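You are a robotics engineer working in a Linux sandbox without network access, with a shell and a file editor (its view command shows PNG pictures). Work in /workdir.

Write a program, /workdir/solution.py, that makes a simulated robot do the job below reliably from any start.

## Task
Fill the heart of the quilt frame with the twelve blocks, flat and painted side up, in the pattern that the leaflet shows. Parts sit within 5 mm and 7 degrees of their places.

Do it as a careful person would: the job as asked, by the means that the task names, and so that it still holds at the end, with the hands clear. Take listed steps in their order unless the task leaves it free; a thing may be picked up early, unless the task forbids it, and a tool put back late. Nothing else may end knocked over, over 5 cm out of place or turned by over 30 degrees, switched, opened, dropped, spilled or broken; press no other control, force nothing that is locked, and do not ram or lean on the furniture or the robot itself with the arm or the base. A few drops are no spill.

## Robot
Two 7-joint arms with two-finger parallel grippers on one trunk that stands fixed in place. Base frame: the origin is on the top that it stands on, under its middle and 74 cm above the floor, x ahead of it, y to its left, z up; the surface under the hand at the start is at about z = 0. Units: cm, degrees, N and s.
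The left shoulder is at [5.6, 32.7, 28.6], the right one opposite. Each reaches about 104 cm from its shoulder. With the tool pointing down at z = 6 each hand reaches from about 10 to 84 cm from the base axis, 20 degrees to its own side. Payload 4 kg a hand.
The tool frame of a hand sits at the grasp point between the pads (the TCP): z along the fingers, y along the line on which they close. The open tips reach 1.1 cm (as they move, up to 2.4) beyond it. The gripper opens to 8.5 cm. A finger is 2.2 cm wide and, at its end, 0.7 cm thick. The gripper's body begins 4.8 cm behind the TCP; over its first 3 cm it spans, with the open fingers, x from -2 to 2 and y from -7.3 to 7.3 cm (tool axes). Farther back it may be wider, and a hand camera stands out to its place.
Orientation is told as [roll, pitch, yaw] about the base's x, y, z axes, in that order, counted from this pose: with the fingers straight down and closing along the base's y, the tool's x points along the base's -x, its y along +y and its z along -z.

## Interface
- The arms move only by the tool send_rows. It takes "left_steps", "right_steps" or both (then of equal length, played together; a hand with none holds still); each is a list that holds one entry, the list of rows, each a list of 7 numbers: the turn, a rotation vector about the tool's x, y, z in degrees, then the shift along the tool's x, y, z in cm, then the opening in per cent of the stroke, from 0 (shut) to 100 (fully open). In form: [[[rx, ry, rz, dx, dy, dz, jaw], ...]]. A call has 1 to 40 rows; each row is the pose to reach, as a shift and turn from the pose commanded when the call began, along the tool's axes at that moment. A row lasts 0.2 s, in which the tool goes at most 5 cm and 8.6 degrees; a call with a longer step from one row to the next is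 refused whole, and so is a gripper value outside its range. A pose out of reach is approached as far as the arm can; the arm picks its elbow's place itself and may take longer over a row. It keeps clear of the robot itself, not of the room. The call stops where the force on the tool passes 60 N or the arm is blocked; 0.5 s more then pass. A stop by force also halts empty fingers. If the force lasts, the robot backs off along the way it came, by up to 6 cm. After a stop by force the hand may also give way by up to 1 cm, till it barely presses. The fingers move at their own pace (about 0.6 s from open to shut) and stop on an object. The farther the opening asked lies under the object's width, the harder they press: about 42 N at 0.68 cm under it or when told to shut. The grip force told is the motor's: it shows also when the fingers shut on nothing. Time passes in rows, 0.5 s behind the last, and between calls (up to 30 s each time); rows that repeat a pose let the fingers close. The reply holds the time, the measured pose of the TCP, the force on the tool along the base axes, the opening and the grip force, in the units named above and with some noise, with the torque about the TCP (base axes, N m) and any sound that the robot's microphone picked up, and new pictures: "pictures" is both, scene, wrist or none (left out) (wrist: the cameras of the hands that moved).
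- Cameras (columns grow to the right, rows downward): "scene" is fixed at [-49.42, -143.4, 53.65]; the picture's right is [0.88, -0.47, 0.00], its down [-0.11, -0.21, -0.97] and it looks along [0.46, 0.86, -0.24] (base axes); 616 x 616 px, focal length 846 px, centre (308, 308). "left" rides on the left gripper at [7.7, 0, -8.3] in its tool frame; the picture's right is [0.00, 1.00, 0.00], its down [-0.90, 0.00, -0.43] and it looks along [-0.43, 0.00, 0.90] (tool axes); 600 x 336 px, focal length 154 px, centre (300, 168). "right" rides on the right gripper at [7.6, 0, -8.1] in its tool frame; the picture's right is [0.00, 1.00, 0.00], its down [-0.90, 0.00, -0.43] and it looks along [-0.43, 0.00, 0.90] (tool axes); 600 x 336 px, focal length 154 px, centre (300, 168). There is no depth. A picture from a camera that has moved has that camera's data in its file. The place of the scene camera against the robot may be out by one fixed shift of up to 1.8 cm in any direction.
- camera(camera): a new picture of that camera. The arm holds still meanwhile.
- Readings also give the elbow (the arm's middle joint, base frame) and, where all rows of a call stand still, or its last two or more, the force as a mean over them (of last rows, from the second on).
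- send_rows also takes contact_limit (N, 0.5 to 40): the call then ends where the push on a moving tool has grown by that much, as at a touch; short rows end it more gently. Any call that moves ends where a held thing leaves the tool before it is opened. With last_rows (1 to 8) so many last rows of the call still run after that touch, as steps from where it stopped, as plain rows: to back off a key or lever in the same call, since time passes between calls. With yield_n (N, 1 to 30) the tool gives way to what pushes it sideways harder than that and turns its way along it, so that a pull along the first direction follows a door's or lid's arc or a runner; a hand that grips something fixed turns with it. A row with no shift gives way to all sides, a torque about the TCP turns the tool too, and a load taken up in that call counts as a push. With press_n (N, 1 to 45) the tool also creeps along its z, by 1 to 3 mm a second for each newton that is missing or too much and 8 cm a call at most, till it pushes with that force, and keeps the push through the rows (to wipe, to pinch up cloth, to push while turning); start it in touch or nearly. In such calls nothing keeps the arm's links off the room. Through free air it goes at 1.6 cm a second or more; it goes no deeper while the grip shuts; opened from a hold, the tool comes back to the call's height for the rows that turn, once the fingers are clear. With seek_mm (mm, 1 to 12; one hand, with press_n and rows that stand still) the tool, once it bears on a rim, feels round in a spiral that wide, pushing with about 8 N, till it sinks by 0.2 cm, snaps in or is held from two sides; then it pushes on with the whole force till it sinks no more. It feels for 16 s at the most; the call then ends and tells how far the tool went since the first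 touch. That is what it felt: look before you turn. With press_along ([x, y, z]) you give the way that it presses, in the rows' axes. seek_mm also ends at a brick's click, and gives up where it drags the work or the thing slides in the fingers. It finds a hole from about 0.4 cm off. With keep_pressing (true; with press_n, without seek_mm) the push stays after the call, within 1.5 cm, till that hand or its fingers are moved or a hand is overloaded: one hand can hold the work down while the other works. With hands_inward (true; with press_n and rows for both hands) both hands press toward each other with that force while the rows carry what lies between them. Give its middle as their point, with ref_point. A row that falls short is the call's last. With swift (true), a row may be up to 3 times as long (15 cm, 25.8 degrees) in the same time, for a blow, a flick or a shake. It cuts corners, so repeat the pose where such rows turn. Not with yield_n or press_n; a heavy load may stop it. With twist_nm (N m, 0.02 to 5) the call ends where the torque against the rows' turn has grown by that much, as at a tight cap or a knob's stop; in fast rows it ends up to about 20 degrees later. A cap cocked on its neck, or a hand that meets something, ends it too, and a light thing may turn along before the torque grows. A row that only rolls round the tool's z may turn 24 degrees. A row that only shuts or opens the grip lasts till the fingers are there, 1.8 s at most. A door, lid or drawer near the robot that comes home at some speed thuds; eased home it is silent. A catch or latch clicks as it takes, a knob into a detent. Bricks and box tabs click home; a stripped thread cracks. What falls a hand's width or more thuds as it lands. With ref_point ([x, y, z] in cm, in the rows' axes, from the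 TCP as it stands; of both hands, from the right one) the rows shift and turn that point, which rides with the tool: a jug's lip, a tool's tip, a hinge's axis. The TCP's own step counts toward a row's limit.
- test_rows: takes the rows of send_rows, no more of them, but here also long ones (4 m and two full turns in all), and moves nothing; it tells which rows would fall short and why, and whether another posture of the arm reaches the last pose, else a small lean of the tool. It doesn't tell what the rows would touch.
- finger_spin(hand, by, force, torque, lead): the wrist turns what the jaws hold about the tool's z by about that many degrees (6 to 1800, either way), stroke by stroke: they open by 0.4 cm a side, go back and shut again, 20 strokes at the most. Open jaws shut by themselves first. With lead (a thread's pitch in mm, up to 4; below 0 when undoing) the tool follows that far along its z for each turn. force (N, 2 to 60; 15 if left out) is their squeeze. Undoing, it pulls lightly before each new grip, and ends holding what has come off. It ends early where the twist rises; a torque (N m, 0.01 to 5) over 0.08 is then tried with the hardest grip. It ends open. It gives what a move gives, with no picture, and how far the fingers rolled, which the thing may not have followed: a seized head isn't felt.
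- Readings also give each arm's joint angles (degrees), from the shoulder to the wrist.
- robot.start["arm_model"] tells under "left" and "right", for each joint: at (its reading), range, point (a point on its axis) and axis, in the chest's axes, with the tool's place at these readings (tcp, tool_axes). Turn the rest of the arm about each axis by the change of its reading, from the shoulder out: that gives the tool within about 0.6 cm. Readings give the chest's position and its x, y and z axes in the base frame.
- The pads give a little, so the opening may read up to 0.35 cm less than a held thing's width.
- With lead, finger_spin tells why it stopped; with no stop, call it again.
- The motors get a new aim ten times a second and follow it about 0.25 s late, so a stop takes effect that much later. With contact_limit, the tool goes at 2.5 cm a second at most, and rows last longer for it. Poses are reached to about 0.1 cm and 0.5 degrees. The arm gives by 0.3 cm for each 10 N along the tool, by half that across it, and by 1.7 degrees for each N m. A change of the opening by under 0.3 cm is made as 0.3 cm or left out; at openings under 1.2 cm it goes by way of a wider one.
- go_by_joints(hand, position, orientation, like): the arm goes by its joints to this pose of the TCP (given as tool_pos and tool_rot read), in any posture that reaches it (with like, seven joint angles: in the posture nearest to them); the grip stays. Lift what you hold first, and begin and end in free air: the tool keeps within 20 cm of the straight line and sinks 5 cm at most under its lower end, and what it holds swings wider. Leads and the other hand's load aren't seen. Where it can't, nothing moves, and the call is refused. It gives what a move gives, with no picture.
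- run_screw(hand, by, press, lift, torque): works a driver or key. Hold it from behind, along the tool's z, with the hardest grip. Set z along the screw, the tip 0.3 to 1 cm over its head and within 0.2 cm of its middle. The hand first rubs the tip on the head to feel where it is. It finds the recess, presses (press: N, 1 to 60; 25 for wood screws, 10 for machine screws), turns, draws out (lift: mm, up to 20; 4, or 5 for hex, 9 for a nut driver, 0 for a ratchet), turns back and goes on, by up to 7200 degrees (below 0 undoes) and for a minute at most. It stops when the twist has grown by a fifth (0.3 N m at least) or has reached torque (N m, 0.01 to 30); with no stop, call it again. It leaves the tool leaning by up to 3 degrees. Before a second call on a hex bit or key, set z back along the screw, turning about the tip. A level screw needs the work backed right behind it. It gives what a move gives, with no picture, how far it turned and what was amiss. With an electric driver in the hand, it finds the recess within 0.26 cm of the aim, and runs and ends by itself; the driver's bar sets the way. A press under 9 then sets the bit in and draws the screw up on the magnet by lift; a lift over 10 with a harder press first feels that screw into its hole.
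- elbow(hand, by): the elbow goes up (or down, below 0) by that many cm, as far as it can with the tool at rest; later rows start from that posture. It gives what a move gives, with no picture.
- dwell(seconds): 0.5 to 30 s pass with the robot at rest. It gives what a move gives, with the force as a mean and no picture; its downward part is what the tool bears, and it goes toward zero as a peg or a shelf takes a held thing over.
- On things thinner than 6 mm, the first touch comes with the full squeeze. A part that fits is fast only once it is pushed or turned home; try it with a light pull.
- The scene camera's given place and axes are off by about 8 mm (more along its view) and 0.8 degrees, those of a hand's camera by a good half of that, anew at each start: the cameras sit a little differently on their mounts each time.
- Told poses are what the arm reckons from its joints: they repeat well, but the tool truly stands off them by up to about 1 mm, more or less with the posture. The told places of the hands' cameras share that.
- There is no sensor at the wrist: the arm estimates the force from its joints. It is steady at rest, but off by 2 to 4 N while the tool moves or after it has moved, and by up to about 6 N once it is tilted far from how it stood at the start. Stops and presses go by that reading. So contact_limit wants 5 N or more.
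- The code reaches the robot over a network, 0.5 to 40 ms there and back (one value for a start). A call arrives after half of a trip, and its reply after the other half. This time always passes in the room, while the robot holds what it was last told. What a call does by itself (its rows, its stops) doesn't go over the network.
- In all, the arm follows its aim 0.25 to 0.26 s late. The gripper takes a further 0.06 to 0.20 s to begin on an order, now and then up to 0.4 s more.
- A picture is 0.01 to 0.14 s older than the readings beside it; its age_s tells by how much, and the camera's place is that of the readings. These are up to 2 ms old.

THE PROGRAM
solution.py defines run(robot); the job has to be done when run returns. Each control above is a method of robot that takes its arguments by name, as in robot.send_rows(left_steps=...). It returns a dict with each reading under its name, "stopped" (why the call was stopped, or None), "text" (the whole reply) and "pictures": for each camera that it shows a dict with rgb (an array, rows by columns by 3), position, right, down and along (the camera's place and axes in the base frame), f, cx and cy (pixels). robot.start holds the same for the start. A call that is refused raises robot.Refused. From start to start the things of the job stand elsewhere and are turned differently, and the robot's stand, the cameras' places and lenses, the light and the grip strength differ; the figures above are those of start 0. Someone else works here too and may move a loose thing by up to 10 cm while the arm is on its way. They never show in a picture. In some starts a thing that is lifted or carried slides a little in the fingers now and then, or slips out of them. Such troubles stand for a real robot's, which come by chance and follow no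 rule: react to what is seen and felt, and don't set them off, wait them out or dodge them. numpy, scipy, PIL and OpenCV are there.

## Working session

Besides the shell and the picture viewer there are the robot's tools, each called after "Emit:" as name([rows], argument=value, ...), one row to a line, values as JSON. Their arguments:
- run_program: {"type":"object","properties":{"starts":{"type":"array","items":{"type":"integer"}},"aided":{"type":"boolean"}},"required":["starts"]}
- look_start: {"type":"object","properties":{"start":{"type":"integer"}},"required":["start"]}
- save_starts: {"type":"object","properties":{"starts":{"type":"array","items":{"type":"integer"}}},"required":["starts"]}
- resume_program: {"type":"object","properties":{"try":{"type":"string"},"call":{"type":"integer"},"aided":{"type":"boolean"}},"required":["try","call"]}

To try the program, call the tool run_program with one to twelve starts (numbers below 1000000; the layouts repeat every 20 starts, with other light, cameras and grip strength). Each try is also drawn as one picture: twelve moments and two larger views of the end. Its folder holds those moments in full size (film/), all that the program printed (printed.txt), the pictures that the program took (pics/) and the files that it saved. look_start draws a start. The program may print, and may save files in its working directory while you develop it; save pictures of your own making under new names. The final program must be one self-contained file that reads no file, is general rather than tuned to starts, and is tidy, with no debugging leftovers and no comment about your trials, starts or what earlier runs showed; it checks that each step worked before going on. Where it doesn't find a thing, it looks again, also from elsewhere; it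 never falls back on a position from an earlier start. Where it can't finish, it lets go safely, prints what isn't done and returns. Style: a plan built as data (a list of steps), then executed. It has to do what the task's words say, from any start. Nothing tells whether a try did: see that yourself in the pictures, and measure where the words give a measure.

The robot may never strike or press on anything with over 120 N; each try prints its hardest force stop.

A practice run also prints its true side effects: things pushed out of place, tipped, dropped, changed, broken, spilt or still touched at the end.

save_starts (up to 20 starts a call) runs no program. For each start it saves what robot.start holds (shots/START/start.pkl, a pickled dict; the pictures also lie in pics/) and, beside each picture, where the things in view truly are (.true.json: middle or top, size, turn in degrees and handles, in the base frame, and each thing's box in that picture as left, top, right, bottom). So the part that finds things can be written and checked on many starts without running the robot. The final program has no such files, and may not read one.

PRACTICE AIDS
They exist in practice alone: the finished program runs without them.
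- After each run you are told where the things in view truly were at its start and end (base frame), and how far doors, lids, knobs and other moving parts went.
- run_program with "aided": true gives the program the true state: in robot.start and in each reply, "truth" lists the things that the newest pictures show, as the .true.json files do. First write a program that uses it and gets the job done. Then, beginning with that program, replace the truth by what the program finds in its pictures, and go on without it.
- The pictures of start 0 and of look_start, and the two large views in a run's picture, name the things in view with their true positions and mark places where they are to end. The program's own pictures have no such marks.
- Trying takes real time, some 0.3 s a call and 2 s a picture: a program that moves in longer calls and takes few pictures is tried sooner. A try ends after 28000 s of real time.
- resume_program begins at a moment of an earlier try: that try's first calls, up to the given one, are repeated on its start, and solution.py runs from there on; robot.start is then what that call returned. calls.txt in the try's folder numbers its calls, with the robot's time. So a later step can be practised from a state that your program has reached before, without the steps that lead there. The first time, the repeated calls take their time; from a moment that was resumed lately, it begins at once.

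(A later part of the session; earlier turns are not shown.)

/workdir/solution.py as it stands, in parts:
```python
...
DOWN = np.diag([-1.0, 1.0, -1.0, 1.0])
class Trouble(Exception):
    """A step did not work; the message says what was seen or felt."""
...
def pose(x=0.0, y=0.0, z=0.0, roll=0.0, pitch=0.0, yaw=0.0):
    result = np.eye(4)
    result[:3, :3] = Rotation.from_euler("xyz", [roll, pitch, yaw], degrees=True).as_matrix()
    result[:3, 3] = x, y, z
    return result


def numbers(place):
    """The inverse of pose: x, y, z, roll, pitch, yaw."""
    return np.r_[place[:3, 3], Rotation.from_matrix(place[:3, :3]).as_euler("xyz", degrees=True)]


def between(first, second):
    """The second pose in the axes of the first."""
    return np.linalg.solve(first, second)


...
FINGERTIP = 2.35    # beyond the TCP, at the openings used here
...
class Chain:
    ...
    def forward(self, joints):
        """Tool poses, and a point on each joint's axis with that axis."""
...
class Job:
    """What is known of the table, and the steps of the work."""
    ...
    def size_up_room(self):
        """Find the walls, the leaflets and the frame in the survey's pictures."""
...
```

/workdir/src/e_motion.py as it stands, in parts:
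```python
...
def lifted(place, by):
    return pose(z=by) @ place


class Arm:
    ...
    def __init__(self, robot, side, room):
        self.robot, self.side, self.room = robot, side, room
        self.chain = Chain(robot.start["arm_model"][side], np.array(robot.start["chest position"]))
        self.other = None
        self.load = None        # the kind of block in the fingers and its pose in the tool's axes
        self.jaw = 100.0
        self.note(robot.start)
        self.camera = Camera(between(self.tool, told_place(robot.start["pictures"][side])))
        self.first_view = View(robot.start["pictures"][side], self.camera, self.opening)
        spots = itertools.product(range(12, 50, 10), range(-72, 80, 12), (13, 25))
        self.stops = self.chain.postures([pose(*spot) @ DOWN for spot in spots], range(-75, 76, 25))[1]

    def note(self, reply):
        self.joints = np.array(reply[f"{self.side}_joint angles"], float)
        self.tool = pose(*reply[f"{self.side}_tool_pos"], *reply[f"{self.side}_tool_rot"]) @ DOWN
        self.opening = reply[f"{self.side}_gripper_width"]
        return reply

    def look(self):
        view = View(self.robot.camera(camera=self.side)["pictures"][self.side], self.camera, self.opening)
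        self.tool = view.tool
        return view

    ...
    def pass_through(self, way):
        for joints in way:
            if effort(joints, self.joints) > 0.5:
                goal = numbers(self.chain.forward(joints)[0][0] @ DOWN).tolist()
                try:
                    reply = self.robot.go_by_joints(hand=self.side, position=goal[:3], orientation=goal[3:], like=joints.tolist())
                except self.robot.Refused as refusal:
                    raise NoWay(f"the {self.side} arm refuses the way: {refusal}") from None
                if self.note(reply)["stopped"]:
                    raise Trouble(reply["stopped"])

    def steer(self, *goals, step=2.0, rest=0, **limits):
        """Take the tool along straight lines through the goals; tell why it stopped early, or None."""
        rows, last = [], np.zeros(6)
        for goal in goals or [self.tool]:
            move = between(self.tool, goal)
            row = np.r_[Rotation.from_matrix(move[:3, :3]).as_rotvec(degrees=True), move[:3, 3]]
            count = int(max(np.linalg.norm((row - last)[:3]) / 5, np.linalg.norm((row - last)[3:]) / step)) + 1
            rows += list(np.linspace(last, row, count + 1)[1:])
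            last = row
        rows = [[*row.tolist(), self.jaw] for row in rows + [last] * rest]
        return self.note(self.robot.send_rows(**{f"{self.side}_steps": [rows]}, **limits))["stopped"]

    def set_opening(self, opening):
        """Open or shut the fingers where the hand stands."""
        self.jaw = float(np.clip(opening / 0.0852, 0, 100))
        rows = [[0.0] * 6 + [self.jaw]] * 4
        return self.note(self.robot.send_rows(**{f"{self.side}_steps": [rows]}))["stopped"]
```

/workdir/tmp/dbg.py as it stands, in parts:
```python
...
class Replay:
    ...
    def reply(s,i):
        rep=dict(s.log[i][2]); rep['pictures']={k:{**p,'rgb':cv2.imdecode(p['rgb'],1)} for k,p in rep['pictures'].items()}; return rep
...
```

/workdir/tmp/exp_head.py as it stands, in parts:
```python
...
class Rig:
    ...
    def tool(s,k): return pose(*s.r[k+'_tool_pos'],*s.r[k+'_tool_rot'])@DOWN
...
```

View /workdir/runs/009_start4/film.png

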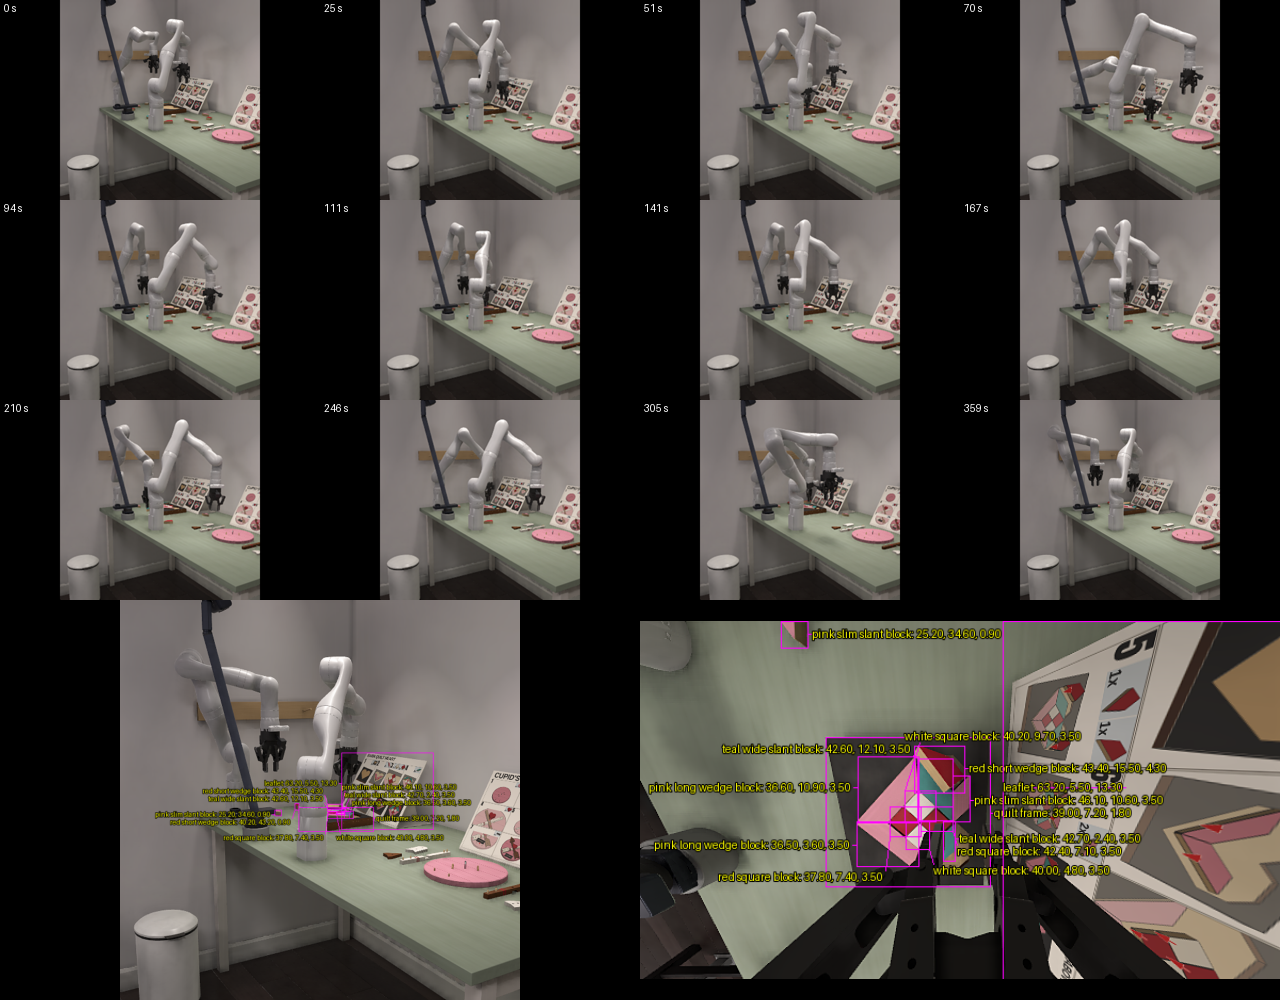

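```bash
cd /workdir && python3 - <<'E'
s=open('src/e_motion.py').read()
s=s.replace("""        self.note(robot.start)
        self.camera""","""        self.note(robot.start)
        self.aim = self.tool    # the pose last commanded
        self.camera""")
s=s.replace("""    def look(self):""","""    def arrive(self, goal, reply):
        \"\"\"Note the reply to a move; tell why it stopped early, or None.\"\"\"
        stopped = self.note(reply)["stopped"]
        self.aim = self.tool if stopped else goal
        return stopped

    def look(self):""")
s=s.replace("""                goal = numbers(self.chain.forward(joints)[0][0] @ DOWN).tolist()
""","""                aim = self.chain.forward(joints)[0][0]
                goal = numbers(aim @ DOWN).tolist()
""")
s=s.replace("""                if self.note(reply)["stopped"]:
                    raise Trouble(reply["stopped"])""","""                if self.arrive(aim, reply):
                    raise Trouble(reply["stopped"])""")
s=s.replace("""        for goal in goals or [self.tool]:
            move = between(self.tool, goal)""","""        for goal in goals:
            move = between(self.aim, goal)""")
s=s.replace("""        return self.note(self.robot.send_rows(**{f"{self.side}_steps": [rows]}, **limits))["stopped"]""","""        return self.arrive(goals[-1], self.robot.send_rows(**{f"{self.side}_steps": [rows]}, **limits))""")
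s=s.replace("""        return self.note(self.robot.send_rows(**{f"{self.side}_steps": [rows]}))["stopped"]""","""        return self.arrive(self.aim, self.robot.send_rows(**{f"{self.side}_steps": [rows]}))""")
open('src/e_motion.py','w').write(s)
E
cat > tmp/exp_slip.py <<'E'

def _run(robot):
    job = Job(robot); job.size_up_room(); left, arm = job.arms
    def truth(name, near):
        rep = robot.camera(camera="right")
        t = rep["truth"]; t = t["things"] if isinstance(t, dict) else t
        t = [x for x in t if x["name"].startswith(name)]
        return min(t, key=lambda x: np.linalg.norm(np.array(x["centre"][:2]) - near), default=None)
    t0 = robot.start["truth"]; t0 = t0["things"] if isinstance(t0, dict) else t0
    t = min((x for x in t0 if x["name"].startswith("teal")), key=lambda x: x["centre"][1])
    arm.set_opening(5)
    for cycle in range(14):
        bite = (1.4, 0.55)[cycle % 2]
        yaw = (t["yaw"] + 90) % 180 - 90
        at = pose(*t["centre"][:2], 1.8 - bite + FINGERTIP, yaw=yaw) @ DOWN
        arm.set_opening(5)
        arm.steer(lifted(at, 5), step=4); 
        t = truth("teal", t["centre"][:2]); yaw = (t["yaw"] + 90) % 180 - 90
        if t["tilt"] > 5: print("tilted", t); return
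        at = pose(*t["centre"][:2], 1.8 - bite + FINGERTIP, yaw=yaw) @ DOWN
        arm.steer(lifted(at, 2), at, step=1.5); arm.set_opening(2.3)
        out = [f"{cycle} bite {bite} w {arm.opening}"]
        for name, goal, step in (("lift", lifted(at, 4), 1.5), ("go", pose(8, -8, 4) @ at, 1.0), ("back", lifted(at, 4), 1.0)):
            st = arm.steer(goal, step=step)
            if st or arm.opening < 3:
                out.append(f"| {name} LOST {arm.tool[:3,3]-at[:3,3]} {arm.opening}"); break
        else:
            t2 = truth("teal", arm.tool[:2, 3])
            out.append(f"| shift {np.array(t2['centre']) - t['centre'] - (arm.tool[:3,3]-at[:3,3])} tilt {t2['tilt']} yaw {t2['yaw']-t['yaw']} w {arm.opening}")
            arm.steer(lifted(at, 0.05), step=0.5, contact_limit=6)
        arm.set_opening(5); arm.steer(lifted(arm.aim, 4))
        t = truth("teal", arm.tool[:2, 3])
        print(*out, "->", t["centre"], t["tilt"])
E
cat src/[a-h]_*.py src/z_dev.py tmp/exp_slip.py > solution.py
```

```text
(no output)
```

Emit:
run_program(starts=[3,6,9,11], aided=true)

```text
start 3: the program ran to its end; ended at 244 s after 180 calls; force stops 0; side effects: none; picture: runs/010_start3/film.png
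truly, at the start (base frame, cm): quilt frame middle [34.8, 5.6, 1.8], turned -100.0 degrees; pink long wedge block middle [41.2, -18.1, 0.9], turned 75.0 degrees; pink long wedge block middle [40.7, 23.7, 0.9], turned 176.0 degrees; teal wide slant block middle [41.9, 40.6, 0.9], turned 22.0 degrees; teal wide slant block middle [27.1, -16.0, 0.9], turned 176.0 degrees; red short wedge block middle [49.7, -26.3, 0.9], turned -41.0 degrees; red short wedge block middle [26.2, 28.9, 0.9], turned -125.0 degrees; pink slim slant block middle [22.3, -30.6, 0.9], turned -16.0 degrees; pink slim slant block middle [39.7, 32.3, 0.9], turned -93.0 degrees; red square block middle [14.6, 21.2, 0.9], turned 47.0 degrees; white square block middle [39.7, -34.5, 0.9], turned 74.0 degrees; white square block middle [17.0, 42.7, 0.9], turned -111.0 degrees; red square block middle [21.2, -22.8, 0.9], turned -34.0 degrees; leaflet middle [61.7, 1.8, 13.3], turned -92.0 degrees
truly, at the end (base frame, cm): quilt frame middle [34.8, 5.6, 1.8], turned -100.0 degrees; pink long wedge block middle [41.2, -18.1, 0.9], turned 75.0 degrees; pink long wedge block middle [40.7, 23.7, 0.9], turned 176.0 degrees; teal wide slant block middle [41.9, 40.6, 0.9], turned 22.0 degrees; teal wide slant block middle [30.5, -19.0, 0.9], turned -165.0 degrees; red short wedge block middle [49.7, -26.3, 0.9], turned -41.0 degrees; red short wedge block middle [26.2, 28.9, 0.9], turned -125.0 degrees; pink slim slant block middle [22.3, -30.6, 0.9], turned -16.0 degrees; pink slim slant block middle [39.7, 32.3, 0.9], turned -93.0 degrees; red square block middle [14.6, 21.2, 0.9], turned 47.0 degrees; white square block middle [39.7, -34.5, 0.9], turned 74.0 degrees; white square block middle [17.0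, 42.7, 0.9], turned -111.0 degrees; red square block middle [21.2, -22.8, 0.9], turned -34.0 degrees; brown arrow head middle [28.9, -46.3, 0.5], turned -15.0 degrees; white arrow feather middle [40.0, -45.1, 0.5], turned 8.0 degrees; white arrow shaft middle [35.8, -54.0, 1.2], turned 0.0 degrees
0 bite 1.4 w 3.32 | shift [0.03 0.03 0.04] tilt 0 yaw 0.0 w 3.32 -> [27.1, -16.0, 0.9] 0
1 bite 0.55 w 3.32 | go LOST [ 4.32 -4.35  4.  ] 2.29 -> [30.2, -19.5, 0.9] 0
2 bite 1.4 w 3.32 | shift [0.06 0.   0.01] tilt 0 yaw 0.0 w 3.32 -> [30.2, -19.5, 0.9] 0
3 bite 0.55 w 3.32 | shift [0.1  0.07 0.01] tilt 0 yaw 0.0 w 3.32 -> [30.3, -19.4, 0.9] 0
4 bite 1.4 w 3.32 | shift [-0.01  0.03  0.  ] tilt 0 yaw 0.0 w 3.32 -> [30.3, -19.4, 0.9] 0
5 bite 0.55 w 3.32 | shift [ 0.09  0.01 -0.09] tilt 0 yaw 0.0 w 3.32 -> [30.4, -19.4, 0.9] 0
6 bite 1.4 w 3.32 | shift [0.01 0.06 0.01] tilt 0 yaw 0.0 w 3.32 -> [30.4, -19.3, 0.9] 0
7 bite 0.55 w 3.32 | shift [-0.01  0.02  0.  ] tilt 0 yaw 0.0 w 3.32 -> [30.4, -19.3, 0.9] 0
8 bite 1.4 w 3.32 | shift [-0.02  0.03  0.03] tilt 0 yaw 0.0 w 3.32 -> [30.4, -19.2, 0.9] 0
9 bite 0.55 w 3.32 | shift [-0.06  0.    0.01] tilt 0 yaw 0.0 w 3.32 -> [30.5, -19.2, 0.9] 0
10 bite 1.4 w 3.32 | shift [-0.09  0.   -0.02] tilt 0 yaw 0.0 w 3.32 -> [30.5, -19.2, 0.9] 0
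11 bite 0.55 w 3.32 | shift [ 0.03 -0.04  0.  ] tilt 0 yaw 0.0 w 3.32 -> [30.5, -19.1, 0.9] 0
12 bite 1.4 w 3.32 | shift [-0.02  0.07 -0.18] tilt 0 yaw 0.0 w 3.32 -> [30.5, -19.0, 0.9] 0
13 bite 0.55 w 3.32 | shift [0.08 0.05 0.03] tilt 0 yaw 0.0 w 3.32 -> [30.5, -19.0, 0.9] 0
cpu 2

start 6: the program ran to its end; ended at 238 s after 175 calls; force stops 0; side effects: none; picture: runs/010_start6/film.png
truly, at the start (base frame, cm): quilt frame middle [33.3, 10.3, 1.8], turned -86.0 degrees; pink long wedge block middle [34.0, -16.4, 0.9], turned 161.0 degrees; pink long wedge block middle [43.7, 28.5, 0.9], turned -11.0 degrees; teal wide slant block middle [48.5, 38.4, 0.9], turned -75.0 degrees; teal wide slant block middle [52.0, -23.5, 0.9], turned -118.0 degrees; red short wedge block middle [32.6, -33.1, 0.9], turned 98.0 degrees; red short wedge block middle [21.4, 28.4, 0.9], turned -91.0 degrees; pink slim slant block middle [39.4, -31.0, 0.9], turned -109.0 degrees; pink slim slant block middle [25.6, 42.6, 0.9], turned 68.0 degrees; red square block middle [33.0, 32.5, 0.9], turned -166.0 degrees; white square block middle [20.3, -15.7, 0.9], turned 179.0 degrees; white square block middle [37.3, 41.6, 0.9], turned 167.0 degrees; red square block middle [44.3, -13.4, 0.9], turned -175.0 degrees; leaflet middle [63.2, 5.5, 13.3], turned -90.0 degrees
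truly, at the end (base frame, cm): quilt frame middle [33.3, 10.3, 1.8], turned -86.0 degrees; pink long wedge block middle [34.0, -16.4, 0.9], turned 161.0 degrees; pink long wedge block middle [43.7, 28.5, 0.9], turned -11.0 degrees; teal wide slant block middle [48.5, 38.4, 0.9], turned -75.0 degrees; teal wide slant block middle [46.1, -18.0, 0.9], turned -118.0 degrees; red short wedge block middle [32.6, -33.1, 0.9], turned 98.0 degrees; red short wedge block middle [21.4, 28.4, 0.9], turned -91.0 degrees; pink slim slant block middle [39.4, -31.0, 0.9], turned -109.0 degrees; pink slim slant block middle [25.6, 42.6, 0.9], turned 68.0 degrees; red square block middle [33.0, 32.5, 0.9], turned -166.0 degrees; white square block middle [20.3, -15.7, 0.9], turned 179.0 degrees; white square block middle [37.3, 41.6, 0.9], turned 167.0 degrees; red square block middle [42.8, -12.6, 0.9], turned -175.0 degrees; leaflet middle [63.2, 5.5, 13.3], turned -90.0 degrees; white arrow feather middle [40.0, -45.1, 0.5], turned 8.0 degrees; white arrow shaft middle [35.8, -54.0, 1.2], turned 0.0 degrees
0 bite 1.4 w 3.32 | shift [ 0.02 -0.01  0.04] tilt 0 yaw 0.0 w 3.32 -> [46.7, -18.2, 0.9] 0
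1 bite 0.55 w 2.4 | lift LOST [-5.28  5.28  4.02] 2.36 -> [46.7, -18.2, 0.9] 0
2 bite 1.4 w 2.16 | lift LOST [-5.33  5.29  3.9 ] 2.36 -> [46.7, -18.2, 0.9] 0
3 bite 0.55 w 3.32 | shift [-0.08 -0.12  0.03] tilt 0 yaw 0.0 w 3.32 -> [46.7, -18.2, 0.9] 0
4 bite 1.4 w 3.32 | shift [-0.04 -0.06  0.05] tilt 0 yaw 0.0 w 3.32 -> [46.6, -18.2, 0.9] 0
5 bite 0.55 w 3.32 | shift [-0.01 -0.02  0.12] tilt 0 yaw 0.0 w 3.32 -> [46.5, -18.2, 0.9] 0
6 bite 1.4 w 3.32 | shift [-0.06 -0.01  0.13] tilt 0 yaw 0.0 w 3.32 -> [46.4, -18.2, 0.9] 0
7 bite 0.55 w 3.32 | shift [0.05 0.07 0.08] tilt 0 yaw 0.0 w 3.32 -> [46.4, -18.1, 0.9] 0
8 bite 1.4 w 3.32 | shift [ 0.02 -0.06  0.12] tilt 0 yaw 0.0 w 3.32 -> [46.4, -18.0, 0.9] 0
9 bite 0.55 w 3.32 | shift [-0.05  0.01 -0.01] tilt 0 yaw 0.0 w 3.32 -> [46.3, -18.0, 0.9] 0
10 bite 1.4 w 3.32 | shift [ 0.   -0.01  0.08] tilt 0 yaw 0.0 w 3.32 -> [46.2, -18.0, 0.9] 0
11 bite 0.55 w 3.32 | shift [0.02 0.06 0.06] tilt 0 yaw 0.0 w 3.32 -> [46.2, -18.0, 0.9] 0
12 bite 1.4 w 3.32 | shift [0.03 0.   0.05] tilt 0 yaw 0.0 w 3.32 -> [46.1, -18.0, 0.9] 0
13 bite 0.55 w 3.32 | shift [-0.06  0.    0.04] tilt 0 yaw 0.0 w 3.32 -> [46.1, -18.0, 0.9] 0
cpu 2

start 9: the program ran to its end; ended at 246 s after 183 calls; force stops 0; side effects: none; picture: runs/010_start9/film.png
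truly, at the start (base frame, cm): quilt frame middle [37.5, 3.9, 1.8], turned -88.0 degrees; pink long wedge block middle [9.8, -16.4, 0.9], turned 50.0 degrees; pink long wedge block middle [35.0, 21.0, 0.9], turned -176.0 degrees; teal wide slant block middle [30.1, 39.9, 0.9], turned -77.0 degrees; teal wide slant block middle [27.0, -16.2, 0.9], turned -142.0 degrees; red short wedge block middle [56.6, -23.0, 0.9], turned -66.0 degrees; red short wedge block middle [18.2, 31.2, 0.9], turned -136.0 degrees; pink slim slant block middle [26.3, -30.4, 0.9], turned 143.0 degrees; pink slim slant block middle [58.7, 38.9, 0.9], turned 120.0 degrees; red square block middle [29.7, 28.6, 0.9], turned 58.0 degrees; white square block middle [41.0, -14.7, 0.9], turned 175.0 degrees; white square block middle [46.0, 33.6, 0.9], turned 177.0 degrees; red square block middle [47.4, -28.7, 0.9], turned -20.0 degrees; leaflet middle [61.2, 8.3, 13.3], turned -89.0 degrees
truly, at the end (base frame, cm): quilt frame middle [37.5, 3.9, 1.8], turned -88.0 degrees; pink long wedge block middle [9.8, -16.4, 0.9], turned 50.0 degrees; pink long wedge block middle [35.0, 21.0, 0.9], turned -176.0 degrees; teal wide slant block middle [30.1, 39.9, 0.9], turned -77.0 degrees; teal wide slant block middle [26.7, -16.2, 0.9], turned -142.0 degrees; red short wedge block middle [56.6, -23.0, 0.9], turned -66.0 degrees; red short wedge block middle [18.2, 31.2, 0.9], turned -136.0 degrees; pink slim slant block middle [26.3, -30.4, 0.9], turned 143.0 degrees; pink slim slant block middle [58.7, 38.9, 0.9], turned 120.0 degrees; red square block middle [29.7, 28.6, 0.9], turned 58.0 degrees; white square block middle [41.0, -14.7, 0.9], turned 175.0 degrees; white square block middle [46.0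, 33.6, 0.9], turned 177.0 degrees; red square block middle [47.4, -28.7, 0.9], turned -20.0 degrees; brown arrow head middle [28.9, -46.3, 0.5], turned -15.0 degrees; white arrow feather middle [40.0, -45.1, 0.5], turned 8.0 degrees; white arrow shaft middle [35.8, -54.0, 1.2], turned 0.0 degrees
0 bite 1.4 w 3.33 | shift [-0.09 -0.06 -0.06] tilt 0 yaw 0.0 w 3.33 -> [26.9, -16.2, 0.9] 0
1 bite 0.55 w 3.33 | shift [-0.07 -0.04  0.06] tilt 0 yaw 0.0 w 3.33 -> [26.8, -16.2, 0.9] 0
2 bite 1.4 w 3.33 | shift [0.03 0.04 0.02] tilt 0 yaw 0.0 w 3.33 -> [26.8, -16.2, 0.9] 0
3 bite 0.55 w 3.33 | shift [0.   0.01 0.03] tilt 0 yaw 0.0 w 3.33 -> [26.8, -16.2, 0.9] 0
4 bite 1.4 w 3.33 | shift [-0.04 -0.06  0.06] tilt 0 yaw 0.0 w 3.33 -> [26.7, -16.2, 0.9] 0
5 bite 0.55 w 3.33 | shift [0.05 0.06 0.01] tilt 0 yaw 0.0 w 3.33 -> [26.7, -16.2, 0.9] 0
6 bite 1.4 w 3.33 | shift [ 0.07 -0.02  0.03] tilt 0 yaw 0.0 w 3.33 -> [26.7, -16.2, 0.9] 0
7 bite 0.55 w 3.33 | shift [0.05 0.02 0.05] tilt 0 yaw 0.0 w 3.33 -> [26.7, -16.2, 0.9] 0
8 bite 1.4 w 3.33 | shift [0.06 0.03 0.03] tilt 0 yaw 0.0 w 3.33 -> [26.7, -16.2, 0.9] 0
9 bite 0.55 w 3.33 | shift [0.03 0.08 0.02] tilt 0 yaw 0.0 w 3.33 -> [26.7, -16.2, 0.9] 0
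10 bite 1.4 w 3.33 | shift [0.   0.   0.02] tilt 0 yaw 0.0 w 3.33 -> [26.7, -16.2, 0.9] 0
11 bite 0.55 w 3.33 | shift [ 0.04 -0.01  0.05] tilt 0 yaw 0.0 w 3.33 -> [26.7, -16.2, 0.9] 0
12 bite 1.4 w 3.33 | shift [0.01 0.   0.02] tilt 0 yaw 0.0 w 3.33 -> [26.7, -16.2, 0.9] 0
13 bite 0.55 w 3.33 | shift [0.04 0.04 0.07] tilt 0 yaw 0.0 w 3.33 -> [26.7, -16.2, 0.9] 0
cpu 2

start 11: the program ran to its end; ended at 237 s after 183 calls; force stops 0; side effects: none; picture: runs/010_start11/film.png
truly, at the start (base frame, cm): quilt frame middle [36.4, 4.6, 1.8], turned -89.0 degrees; pink long wedge block middle [39.0, -18.2, 0.9], turned 89.0 degrees; pink long wedge block middle [31.7, 25.6, 0.9], turned 157.0 degrees; teal wide slant block middle [45.4, 42.0, 0.9], turned -138.0 degrees; teal wide slant block middle [18.0, -6.9, 0.9], turned -164.0 degrees; red short wedge block middle [53.4, -24.7, 0.9], turned -92.0 degrees; red short wedge block middle [28.0, 39.9, 0.9], turned -85.0 degrees; pink slim slant block middle [31.8, -24.8, 0.9], turned 97.0 degrees; pink slim slant block middle [47.1, 29.2, 0.9], turned -142.0 degrees; red square block middle [19.2, 27.8, 0.9], turned 96.0 degrees; white square block middle [32.4, -38.4, 0.9], turned 139.0 degrees; white square block middle [16.9, 39.9, 0.9], turned -109.0 degrees; red square block middle [28.8, -18.0, 0.9], turned -96.0 degrees; leaflet middle [63.0, 5.7, 13.3], turned -90.0 degrees
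truly, at the end (base frame, cm): quilt frame middle [36.4, 4.6, 1.8], turned -89.0 degrees; pink long wedge block middle [39.0, -18.2, 0.9], turned 89.0 degrees; pink long wedge block middle [31.7, 25.6, 0.9], turned 157.0 degrees; teal wide slant block middle [45.4, 42.0, 0.9], turned -138.0 degrees; teal wide slant block middle [18.0, -6.6, 0.9], turned -164.0 degrees; red short wedge block middle [53.4, -24.7, 0.9], turned -92.0 degrees; red short wedge block middle [28.0, 39.9, 0.9], turned -85.0 degrees; pink slim slant block middle [31.8, -24.8, 0.9], turned 97.0 degrees; pink slim slant block middle [47.1, 29.2, 0.9], turned -142.0 degrees; red square block middle [19.2, 27.8, 0.9], turned 96.0 degrees; white square block middle [32.4, -38.4, 0.9], turned 139.0 degrees; white square block middle [16.9, 39.9, 0.9], turned -109.0 degrees; red square block middle [28.8, -18.0, 0.9], turned -96.0 degrees
0 bite 1.4 w 3.33 | shift [-0.03  0.    0.03] tilt 0 yaw 0.0 w 3.33 -> [18.0, -6.8, 0.9] 0
1 bite 0.55 w 3.33 | shift [0.02 0.03 0.03] tilt 0 yaw 0.0 w 3.33 -> [18.0, -6.8, 0.9] 0
2 bite 1.4 w 3.33 | shift [0.04 0.04 0.04] tilt 0 yaw 0.0 w 3.33 -> [18.0, -6.8, 0.9] 0
3 bite 0.55 w 3.33 | shift [-0.07  0.01 -0.03] tilt 0 yaw 0.0 w 3.33 -> [18.0, -6.8, 0.9] 0
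4 bite 1.4 w 3.33 | shift [-0.02 -0.03  0.02] tilt 0 yaw 0.0 w 3.33 -> [18.0, -6.8, 0.9] 0
5 bite 0.55 w 3.33 | shift [0.09 0.   0.04] tilt 0 yaw 0.0 w 3.33 -> [18.1, -6.8, 0.9] 0
6 bite 1.4 w 3.33 | shift [-0.06 -0.01  0.03] tilt 0 yaw 0.0 w 3.33 -> [18.0, -6.8, 0.9] 0
7 bite 0.55 w 3.33 | shift [-0.01  0.    0.07] tilt 0 yaw 0.0 w 3.33 -> [18.0, -6.7, 0.9] 0
8 bite 1.4 w 3.33 | shift [0.01 0.02 0.07] tilt 0 yaw 0.0 w 3.33 -> [18.0, -6.7, 0.9] 0
9 bite 0.55 w 3.33 | shift [-0.01  0.06  0.06] tilt 0 yaw 0.0 w 3.33 -> [18.0, -6.7, 0.9] 0
10 bite 1.4 w 3.33 | shift [0.02 0.01 0.02] tilt 0 yaw 0.0 w 3.33 -> [18.0, -6.6, 0.9] 0
11 bite 0.55 w 3.33 | shift [ 0.01 -0.02  0.02] tilt 0 yaw 0.0 w 3.33 -> [18.0, -6.6, 0.9] 0
12 bite 1.4 w 3.33 | shift [-0.01  0.07 -0.06] tilt 0 yaw 0.0 w 3.33 -> [18.0, -6.6, 0.9] 0
13 bite 0.55 w 3.33 | shift [-0.02 -0.02 -0.02] tilt 0 yaw 0.0 w 3.33 -> [18.0, -6.6, 0.9] 0
cpu 2
```

```bash
cd /workdir && cat > tmp/exp_drag.py <<'E'

def _run(robot):
    job = Job(robot); job.size_up_room(); left, arm = job.arms
    def truth(name, near):
        t = robot.camera(camera="right")["truth"]; t = t["things"] if isinstance(t, dict) else t
        t = [x for x in t if x["name"].startswith(name)]
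        return min(t, key=lambda x: np.linalg.norm(np.array(x["centre"][:2]) - near), default=None)
    t0 = robot.start["truth"]; t0 = t0["things"] if isinstance(t0, dict) else t0
    t = min((x for x in t0 if x["name"].startswith("pink long")), key=lambda x: x["centre"][1])
    arm.set_opening(0)
    def force(): return np.array(robot.dwell(seconds=0.5)["right_wrist_force"])
    k = 0
    for tilt, roll, depth, axis in ((0,0,0.15,0),(0,0,0.15,0),(0,0,0.4,0),(0,0,0.4,0),(0,0,0.3,1),(0,0,0.3,1),(25,0,0.3,0),(25,0,0.3,0),(25,0,0.1,0),(25,0,0.1,0),(0,20,0.3,1),(0,20,0.3,1)):
        k += 1
        at = pose(*t["centre"][:2], 1.8, pitch=tilt, roll=roll) @ pose(-1.1 * np.sign(tilt), 0.7 * np.sign(roll), 2.39) @ DOWN
        pull = np.zeros(2); pull[axis] = 4 if k % 2 else -4
        if axis: pull = -pull
        arm.steer(lifted(at, 3), step=4); arm.steer(lifted(at, 0.3), step=1); f0 = force()
        arm.steer(lifted(at, -depth), step=0.1); f1 = force(); z1 = arm.tool[2, 3] - at[2, 3]
        arm.steer(pose(*pull) @ arm.aim, step=0.3); f2 = force(); moved = (arm.tool - at)[:3, 3]
        arm.steer(lifted(arm.aim, 6))
        t2 = truth("pink long", arm.tool[:2, 3])
        print(tilt, roll, depth, pull, "z %.2f" % z1, "F", f1 - f0, f2 - f0, "tool", moved, "block", np.array(t2["centre"]) - t["centre"], t2["yaw"] - t["yaw"])
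        t = t2
E
cat src/[a-h]_*.py src/z_dev.py tmp/exp_drag.py > solution.py; grep -n -A3 "draw" runs/009_start0/trace.txt | cut -c1-200 | head -20
```

```text
105:[190] draw pink slim slant [33.11 44.88  1.81] [ 5.   -8.66] right [ 33.11  44.86   4.44   0.   -25.   100.  ]
106-[193] block pink slim slant [ 33.07  44.99 -12.37] off [-0.06  0.11  0.05] agree 0.00
107-[196] touch 0.0028102313620115282 None
108:[197] drawn [ 4.83 -8.24 -1.78] None
109-[200] search pink slim slant [ 6.8 32.4]
110:[202] draw pink slim slant [34.36 42.76  1.81] [ 2.59 -9.66] right [ 34.36  42.74   4.44   0.   -25.   100.  ]
111-[206] block pink slim slant [34.3  42.8   2.91] off [-0.06  0.04  0.29] agree 0.00
112-[209] touch 0.012189768566330805 None
113:[210] drawn [ 2.52 -9.14 -1.79] None
114-[213] search pink slim slant [ 5.6 32.8]
115-[215] POSTURE OFF [ 4.3   0.93  2.24  0.11  1.23 -0.57 -2.7 ]
116-[218] search pink slim slant [ 70.4 -20. ]
```

Emit:
run_program(starts=[11,9], aided=true)

```text
start 11: the program ran to its end; ended at 140 s after 109 calls; force stops 0; side effects: none; picture: runs/011_start11/film.png
truly, at the start (base frame, cm): quilt frame middle [36.4, 4.6, 1.8], turned -89.0 degrees; pink long wedge block middle [39.0, -18.2, 0.9], turned 89.0 degrees; pink long wedge block middle [31.7, 25.6, 0.9], turned 157.0 degrees; teal wide slant block middle [45.4, 42.0, 0.9], turned -138.0 degrees; teal wide slant block middle [18.0, -6.9, 0.9], turned -164.0 degrees; red short wedge block middle [53.4, -24.7, 0.9], turned -92.0 degrees; red short wedge block middle [28.0, 39.9, 0.9], turned -85.0 degrees; pink slim slant block middle [31.8, -24.8, 0.9], turned 97.0 degrees; pink slim slant block middle [47.1, 29.2, 0.9], turned -142.0 degrees; red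 square block middle [19.2, 27.8, 0.9], turned 96.0 degrees; white square block middle [32.4, -38.4, 0.9], turned 139.0 degrees; white square block middle [16.9, 39.9, 0.9], turned -109.0 degrees; red square block middle [28.8, -18.0, 0.9], turned -96.0 degrees; leaflet middle [63.0, 5.7, 13.3], turned -90.0 degrees
truly, at the end (base frame, cm): quilt frame middle [36.4, 4.6, 1.8], turned -89.0 degrees; pink long wedge block middle [38.7, -18.2, 0.9], turned 107.0 degrees; pink long wedge block middle [31.7, 25.6, 0.9], turned 157.0 degrees; teal wide slant block middle [45.4, 42.0, 0.9], turned -138.0 degrees; teal wide slant block middle [18.0, -6.9, 0.9], turned -164.0 degrees; red short wedge block middle [53.4, -24.7, 0.9], turned -92.0 degrees; red short wedge block middle [28.0, 39.9, 0.9], turned -85.0 degrees; pink slim slant block middle [31.8, -24.8, 0.9], turned 97.0 degrees; pink slim slant block middle [47.1, 29.2, 0.9], turned -142.0 degrees; red square block middle [19.2, 27.8, 0.9], turned 96.0 degrees; white square block middle [32.4, -38.4, 0.9], turned 139.0 degrees; white square block middle [16.9, 39.9, 0.9], turned -109.0 degrees; red square block middle [28.8, -18.0, 0.9], turned -96.0 degrees; white arrow feather middle [40.0, -45.1, 0.5], turned 8.0 degrees; brown arrow head middle [28.9, -46.3, 0.5], turned -15.0 degrees; leaflet middle [63.0, 5.7, 13.3], turned -90.0 degrees
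0 0 0.15 [4. 0.] z -0.01 F [0.7 2.  2.8] [-1.3  0.4  5.6] tool [ 3.87  0.01 -0.01] block [ 3.1 -0.1  0. ] -1.0
0 0 0.15 [-4.  0.] z 0.01 F [-0.4 -0.1  2.1] [ 1.  -0.1  3.6] tool [-4.03 -0.01 -0.01] block [-3.7  0.   0. ] 0.0
0 0 0.4 [4. 0.] z -0.01 F [-2.  -0.8 10.4] [-1.   1.   7.3] tool [4.04 0.09 0.  ] block [3.9 0.1 0. ] 1.0
0 0 0.4 [-4.  0.] z -0.01 F [-1.2  1.5  9.2] [3.3 0.6 7.9] tool [-3.66  0.06  0.  ] block [-3.6  0.1  0. ] 0.0
0 0 0.3 [-0. -4.] z -0.01 F [-1.6 -0.8  7. ] [0.4 0.2 8.5] tool [ 0.07 -3.97 -0.02] block [ 0.1 -4.   0. ] 0.0
0 0 0.3 [-0.  4.] z -0.02 F [-1.  -0.2  8.7] [ 0.6 -2.7  7.6] tool [ 0.05  3.8  -0.01] block [0.  3.8 0. ] 1.0
25 0 0.3 [4. 0.] z -0.02 F [-1.  -0.8  7.4] [-2.6  0.4  6.2] tool [ 3.87  0.09 -0.02] block [3.6 0.1 0. ] 6.0
25 0 0.3 [-4.  0.] z -0.03 F [-1.4 -0.2  7.1] [2.7 0.8 6.1] tool [-3.76  0.   -0.02] block [-3.6  0.   0. ] 7.0
25 0 0.1 [4. 0.] z -0.01 F [-0.4 -0.8  2.9] [-2.5  0.1  3.3] tool [ 3.98  0.   -0.02] block [3.5 0.1 0. ] -1.0
25 0 0.1 [-4.  0.] z -0.02 F [-1.1 -0.2  2.4] [1.3 0.1 1.4] tool [-3.95  0.02 -0.02] block [-3.6  0.   0. ] 4.0
0 20 0.3 [-0. -4.] z -0.10 F [-1.  -0.1  5.9] [-0.7  1.8  5.5] tool [ 0.03 -3.95 -0.12] block [ 0.  -3.9  0. ] 0.0
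0 20 0.3 [-0.  4.] z -0.12 F [-0.8 -0.8  6.7] [-0.9 -2.3  5.1] tool [-0.03  3.93 -0.11] block [0.  3.8 0. ] 1.0
cpu 1

start 9: the program ran to its end; ended at 139 s after 109 calls; force stops 0; side effects: none; picture: runs/011_start9/film.png
truly, at the start (base frame, cm): quilt frame middle [37.5, 3.9, 1.8], turned -88.0 degrees; pink long wedge block middle [9.8, -16.4, 0.9], turned 50.0 degrees; pink long wedge block middle [35.0, 21.0, 0.9], turned -176.0 degrees; teal wide slant block middle [30.1, 39.9, 0.9], turned -77.0 degrees; teal wide slant block middle [27.0, -16.2, 0.9], turned -142.0 degrees; red short wedge block middle [56.6, -23.0, 0.9], turned -66.0 degrees; red short wedge block middle [18.2, 31.2, 0.9], turned -136.0 degrees; pink slim slant block middle [26.3, -30.4, 0.9], turned 143.0 degrees; pink slim slant block middle [58.7, 38.9, 0.9], turned 120.0 degrees; red square block middle [29.7, 28.6, 0.9], turned 58.0 degrees; white square block middle [41.0, -14.7, 0.9], turned 175.0 degrees; white square block middle [46.0, 33.6, 0.9], turned 177.0 degrees; red square block middle [47.4, -28.7, 0.9], turned -20.0 degrees; leaflet middle [61.2, 8.3, 13.3], turned -89.0 degrees
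truly, at the end (base frame, cm): quilt frame middle [37.5, 3.9, 1.8], turned -88.0 degrees; pink long wedge block middle [9.8, -16.4, 0.9], turned 50.0 degrees; pink long wedge block middle [35.0, 21.0, 0.9], turned -176.0 degrees; teal wide slant block middle [30.1, 39.9, 0.9], turned -77.0 degrees; teal wide slant block middle [27.0, -16.2, 0.9], turned -142.0 degrees; red short wedge block middle [56.6, -23.0, 0.9], turned -66.0 degrees; red short wedge block middle [18.2, 31.2, 0.9], turned -136.0 degrees; pink slim slant block middle [26.3, -30.4, 0.9], turned 143.0 degrees; pink slim slant block middle [58.7, 38.9, 0.9], turned 120.0 degrees; red square block middle [29.7, 28.6, 0.9], turned 58.0 degrees; white square block middle [41.0, -14.7, 0.9], turned 175.0 degrees; white square block middle [46.0, 33.6, 0.9], turned 177.0 degrees; red square block middle [47.4, -28.7, 0.9], turned -20.0 degrees; leaflet middle [61.2, 8.3, 13.3], turned -89.0 degrees
0 0 0.15 [4. 0.] z 4.50 F [0.1 1.6 0.4] [-0.8 -0.8  0.8] tool [7.83 2.23 4.47] block [0. 0. 0.] 0.0
0 0 0.15 [-4.  0.] z 4.55 F [ 0.7 -0.6  1. ] [ 1.1 -0.1  1.3] tool [3.32 2.31 4.52] block [0. 0. 0.] 0.0
0 0 0.4 [4. 0.] z 4.34 F [-0.7 -0.7  0.2] [-1.7  1.9 -0.8] tool [11.39  2.35  4.32] block [0. 0. 0.] 0.0
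0 0 0.4 [-4.  0.] z 4.31 F [-1.1  1.3 -1.1] [-1.3  1.2 -3.5] tool [3.37 2.44 4.36] block [0. 0. 0.] 0.0
0 0 0.3 [-0. -4.] z 4.47 F [ 0.6 -0.7 -0.9] [ 0.3  0.7 -1.6] tool [7.44 0.2  4.57] block [0. 0. 0.] 0.0
0 0 0.3 [-0.  4.] z 4.46 F [-0.5  0.2 -0.6] [ 0.3  0.5 -1.9] tool [7.4  8.23 4.42] block [0. 0. 0.] 0.0
25 0 0.3 [4. 0.] z 4.48 F [-0.4  1.   0.9] [-2.3 -0.1 -1.2] tool [11.4   4.23  4.48] block [0. 0. 0.] 0.0
25 0 0.3 [-4.  0.] z 4.51 F [-0.8  0.   1.4] [-0.8 -0.7  0.3] tool [3.41 4.23 4.48] block [0. 0. 0.] 0.0
25 0 0.1 [4. 0.] z 4.63 F [-1.3  0.1 -0.2] [ 0.2 -0.8 -1.9] tool [11.4   4.24  4.66] block [0. 0. 0.] 0.0
25 0 0.1 [-4.  0.] z 4.64 F [ 0.6 -0.6 -1.2] [ 1.3 -0.7 -2.1] tool [3.48 4.19 4.66] block [0. 0. 0.] 0.0
0 20 0.3 [-0. -4.] z 7.78 F [ 0.  -0.8 -1.6] [-0.1 -0.7 -1.6] tool [6.76 4.5  7.78] block [0. 0. 0.] 0.0
0 20 0.3 [-0.  4.] z 7.40 F [-0.8  0.2  2.5] [-2.2 -1.3  2.9] tool [ 6.56 12.43  6.95] block [0. 0. 0.] 0.0
cpu 1
```

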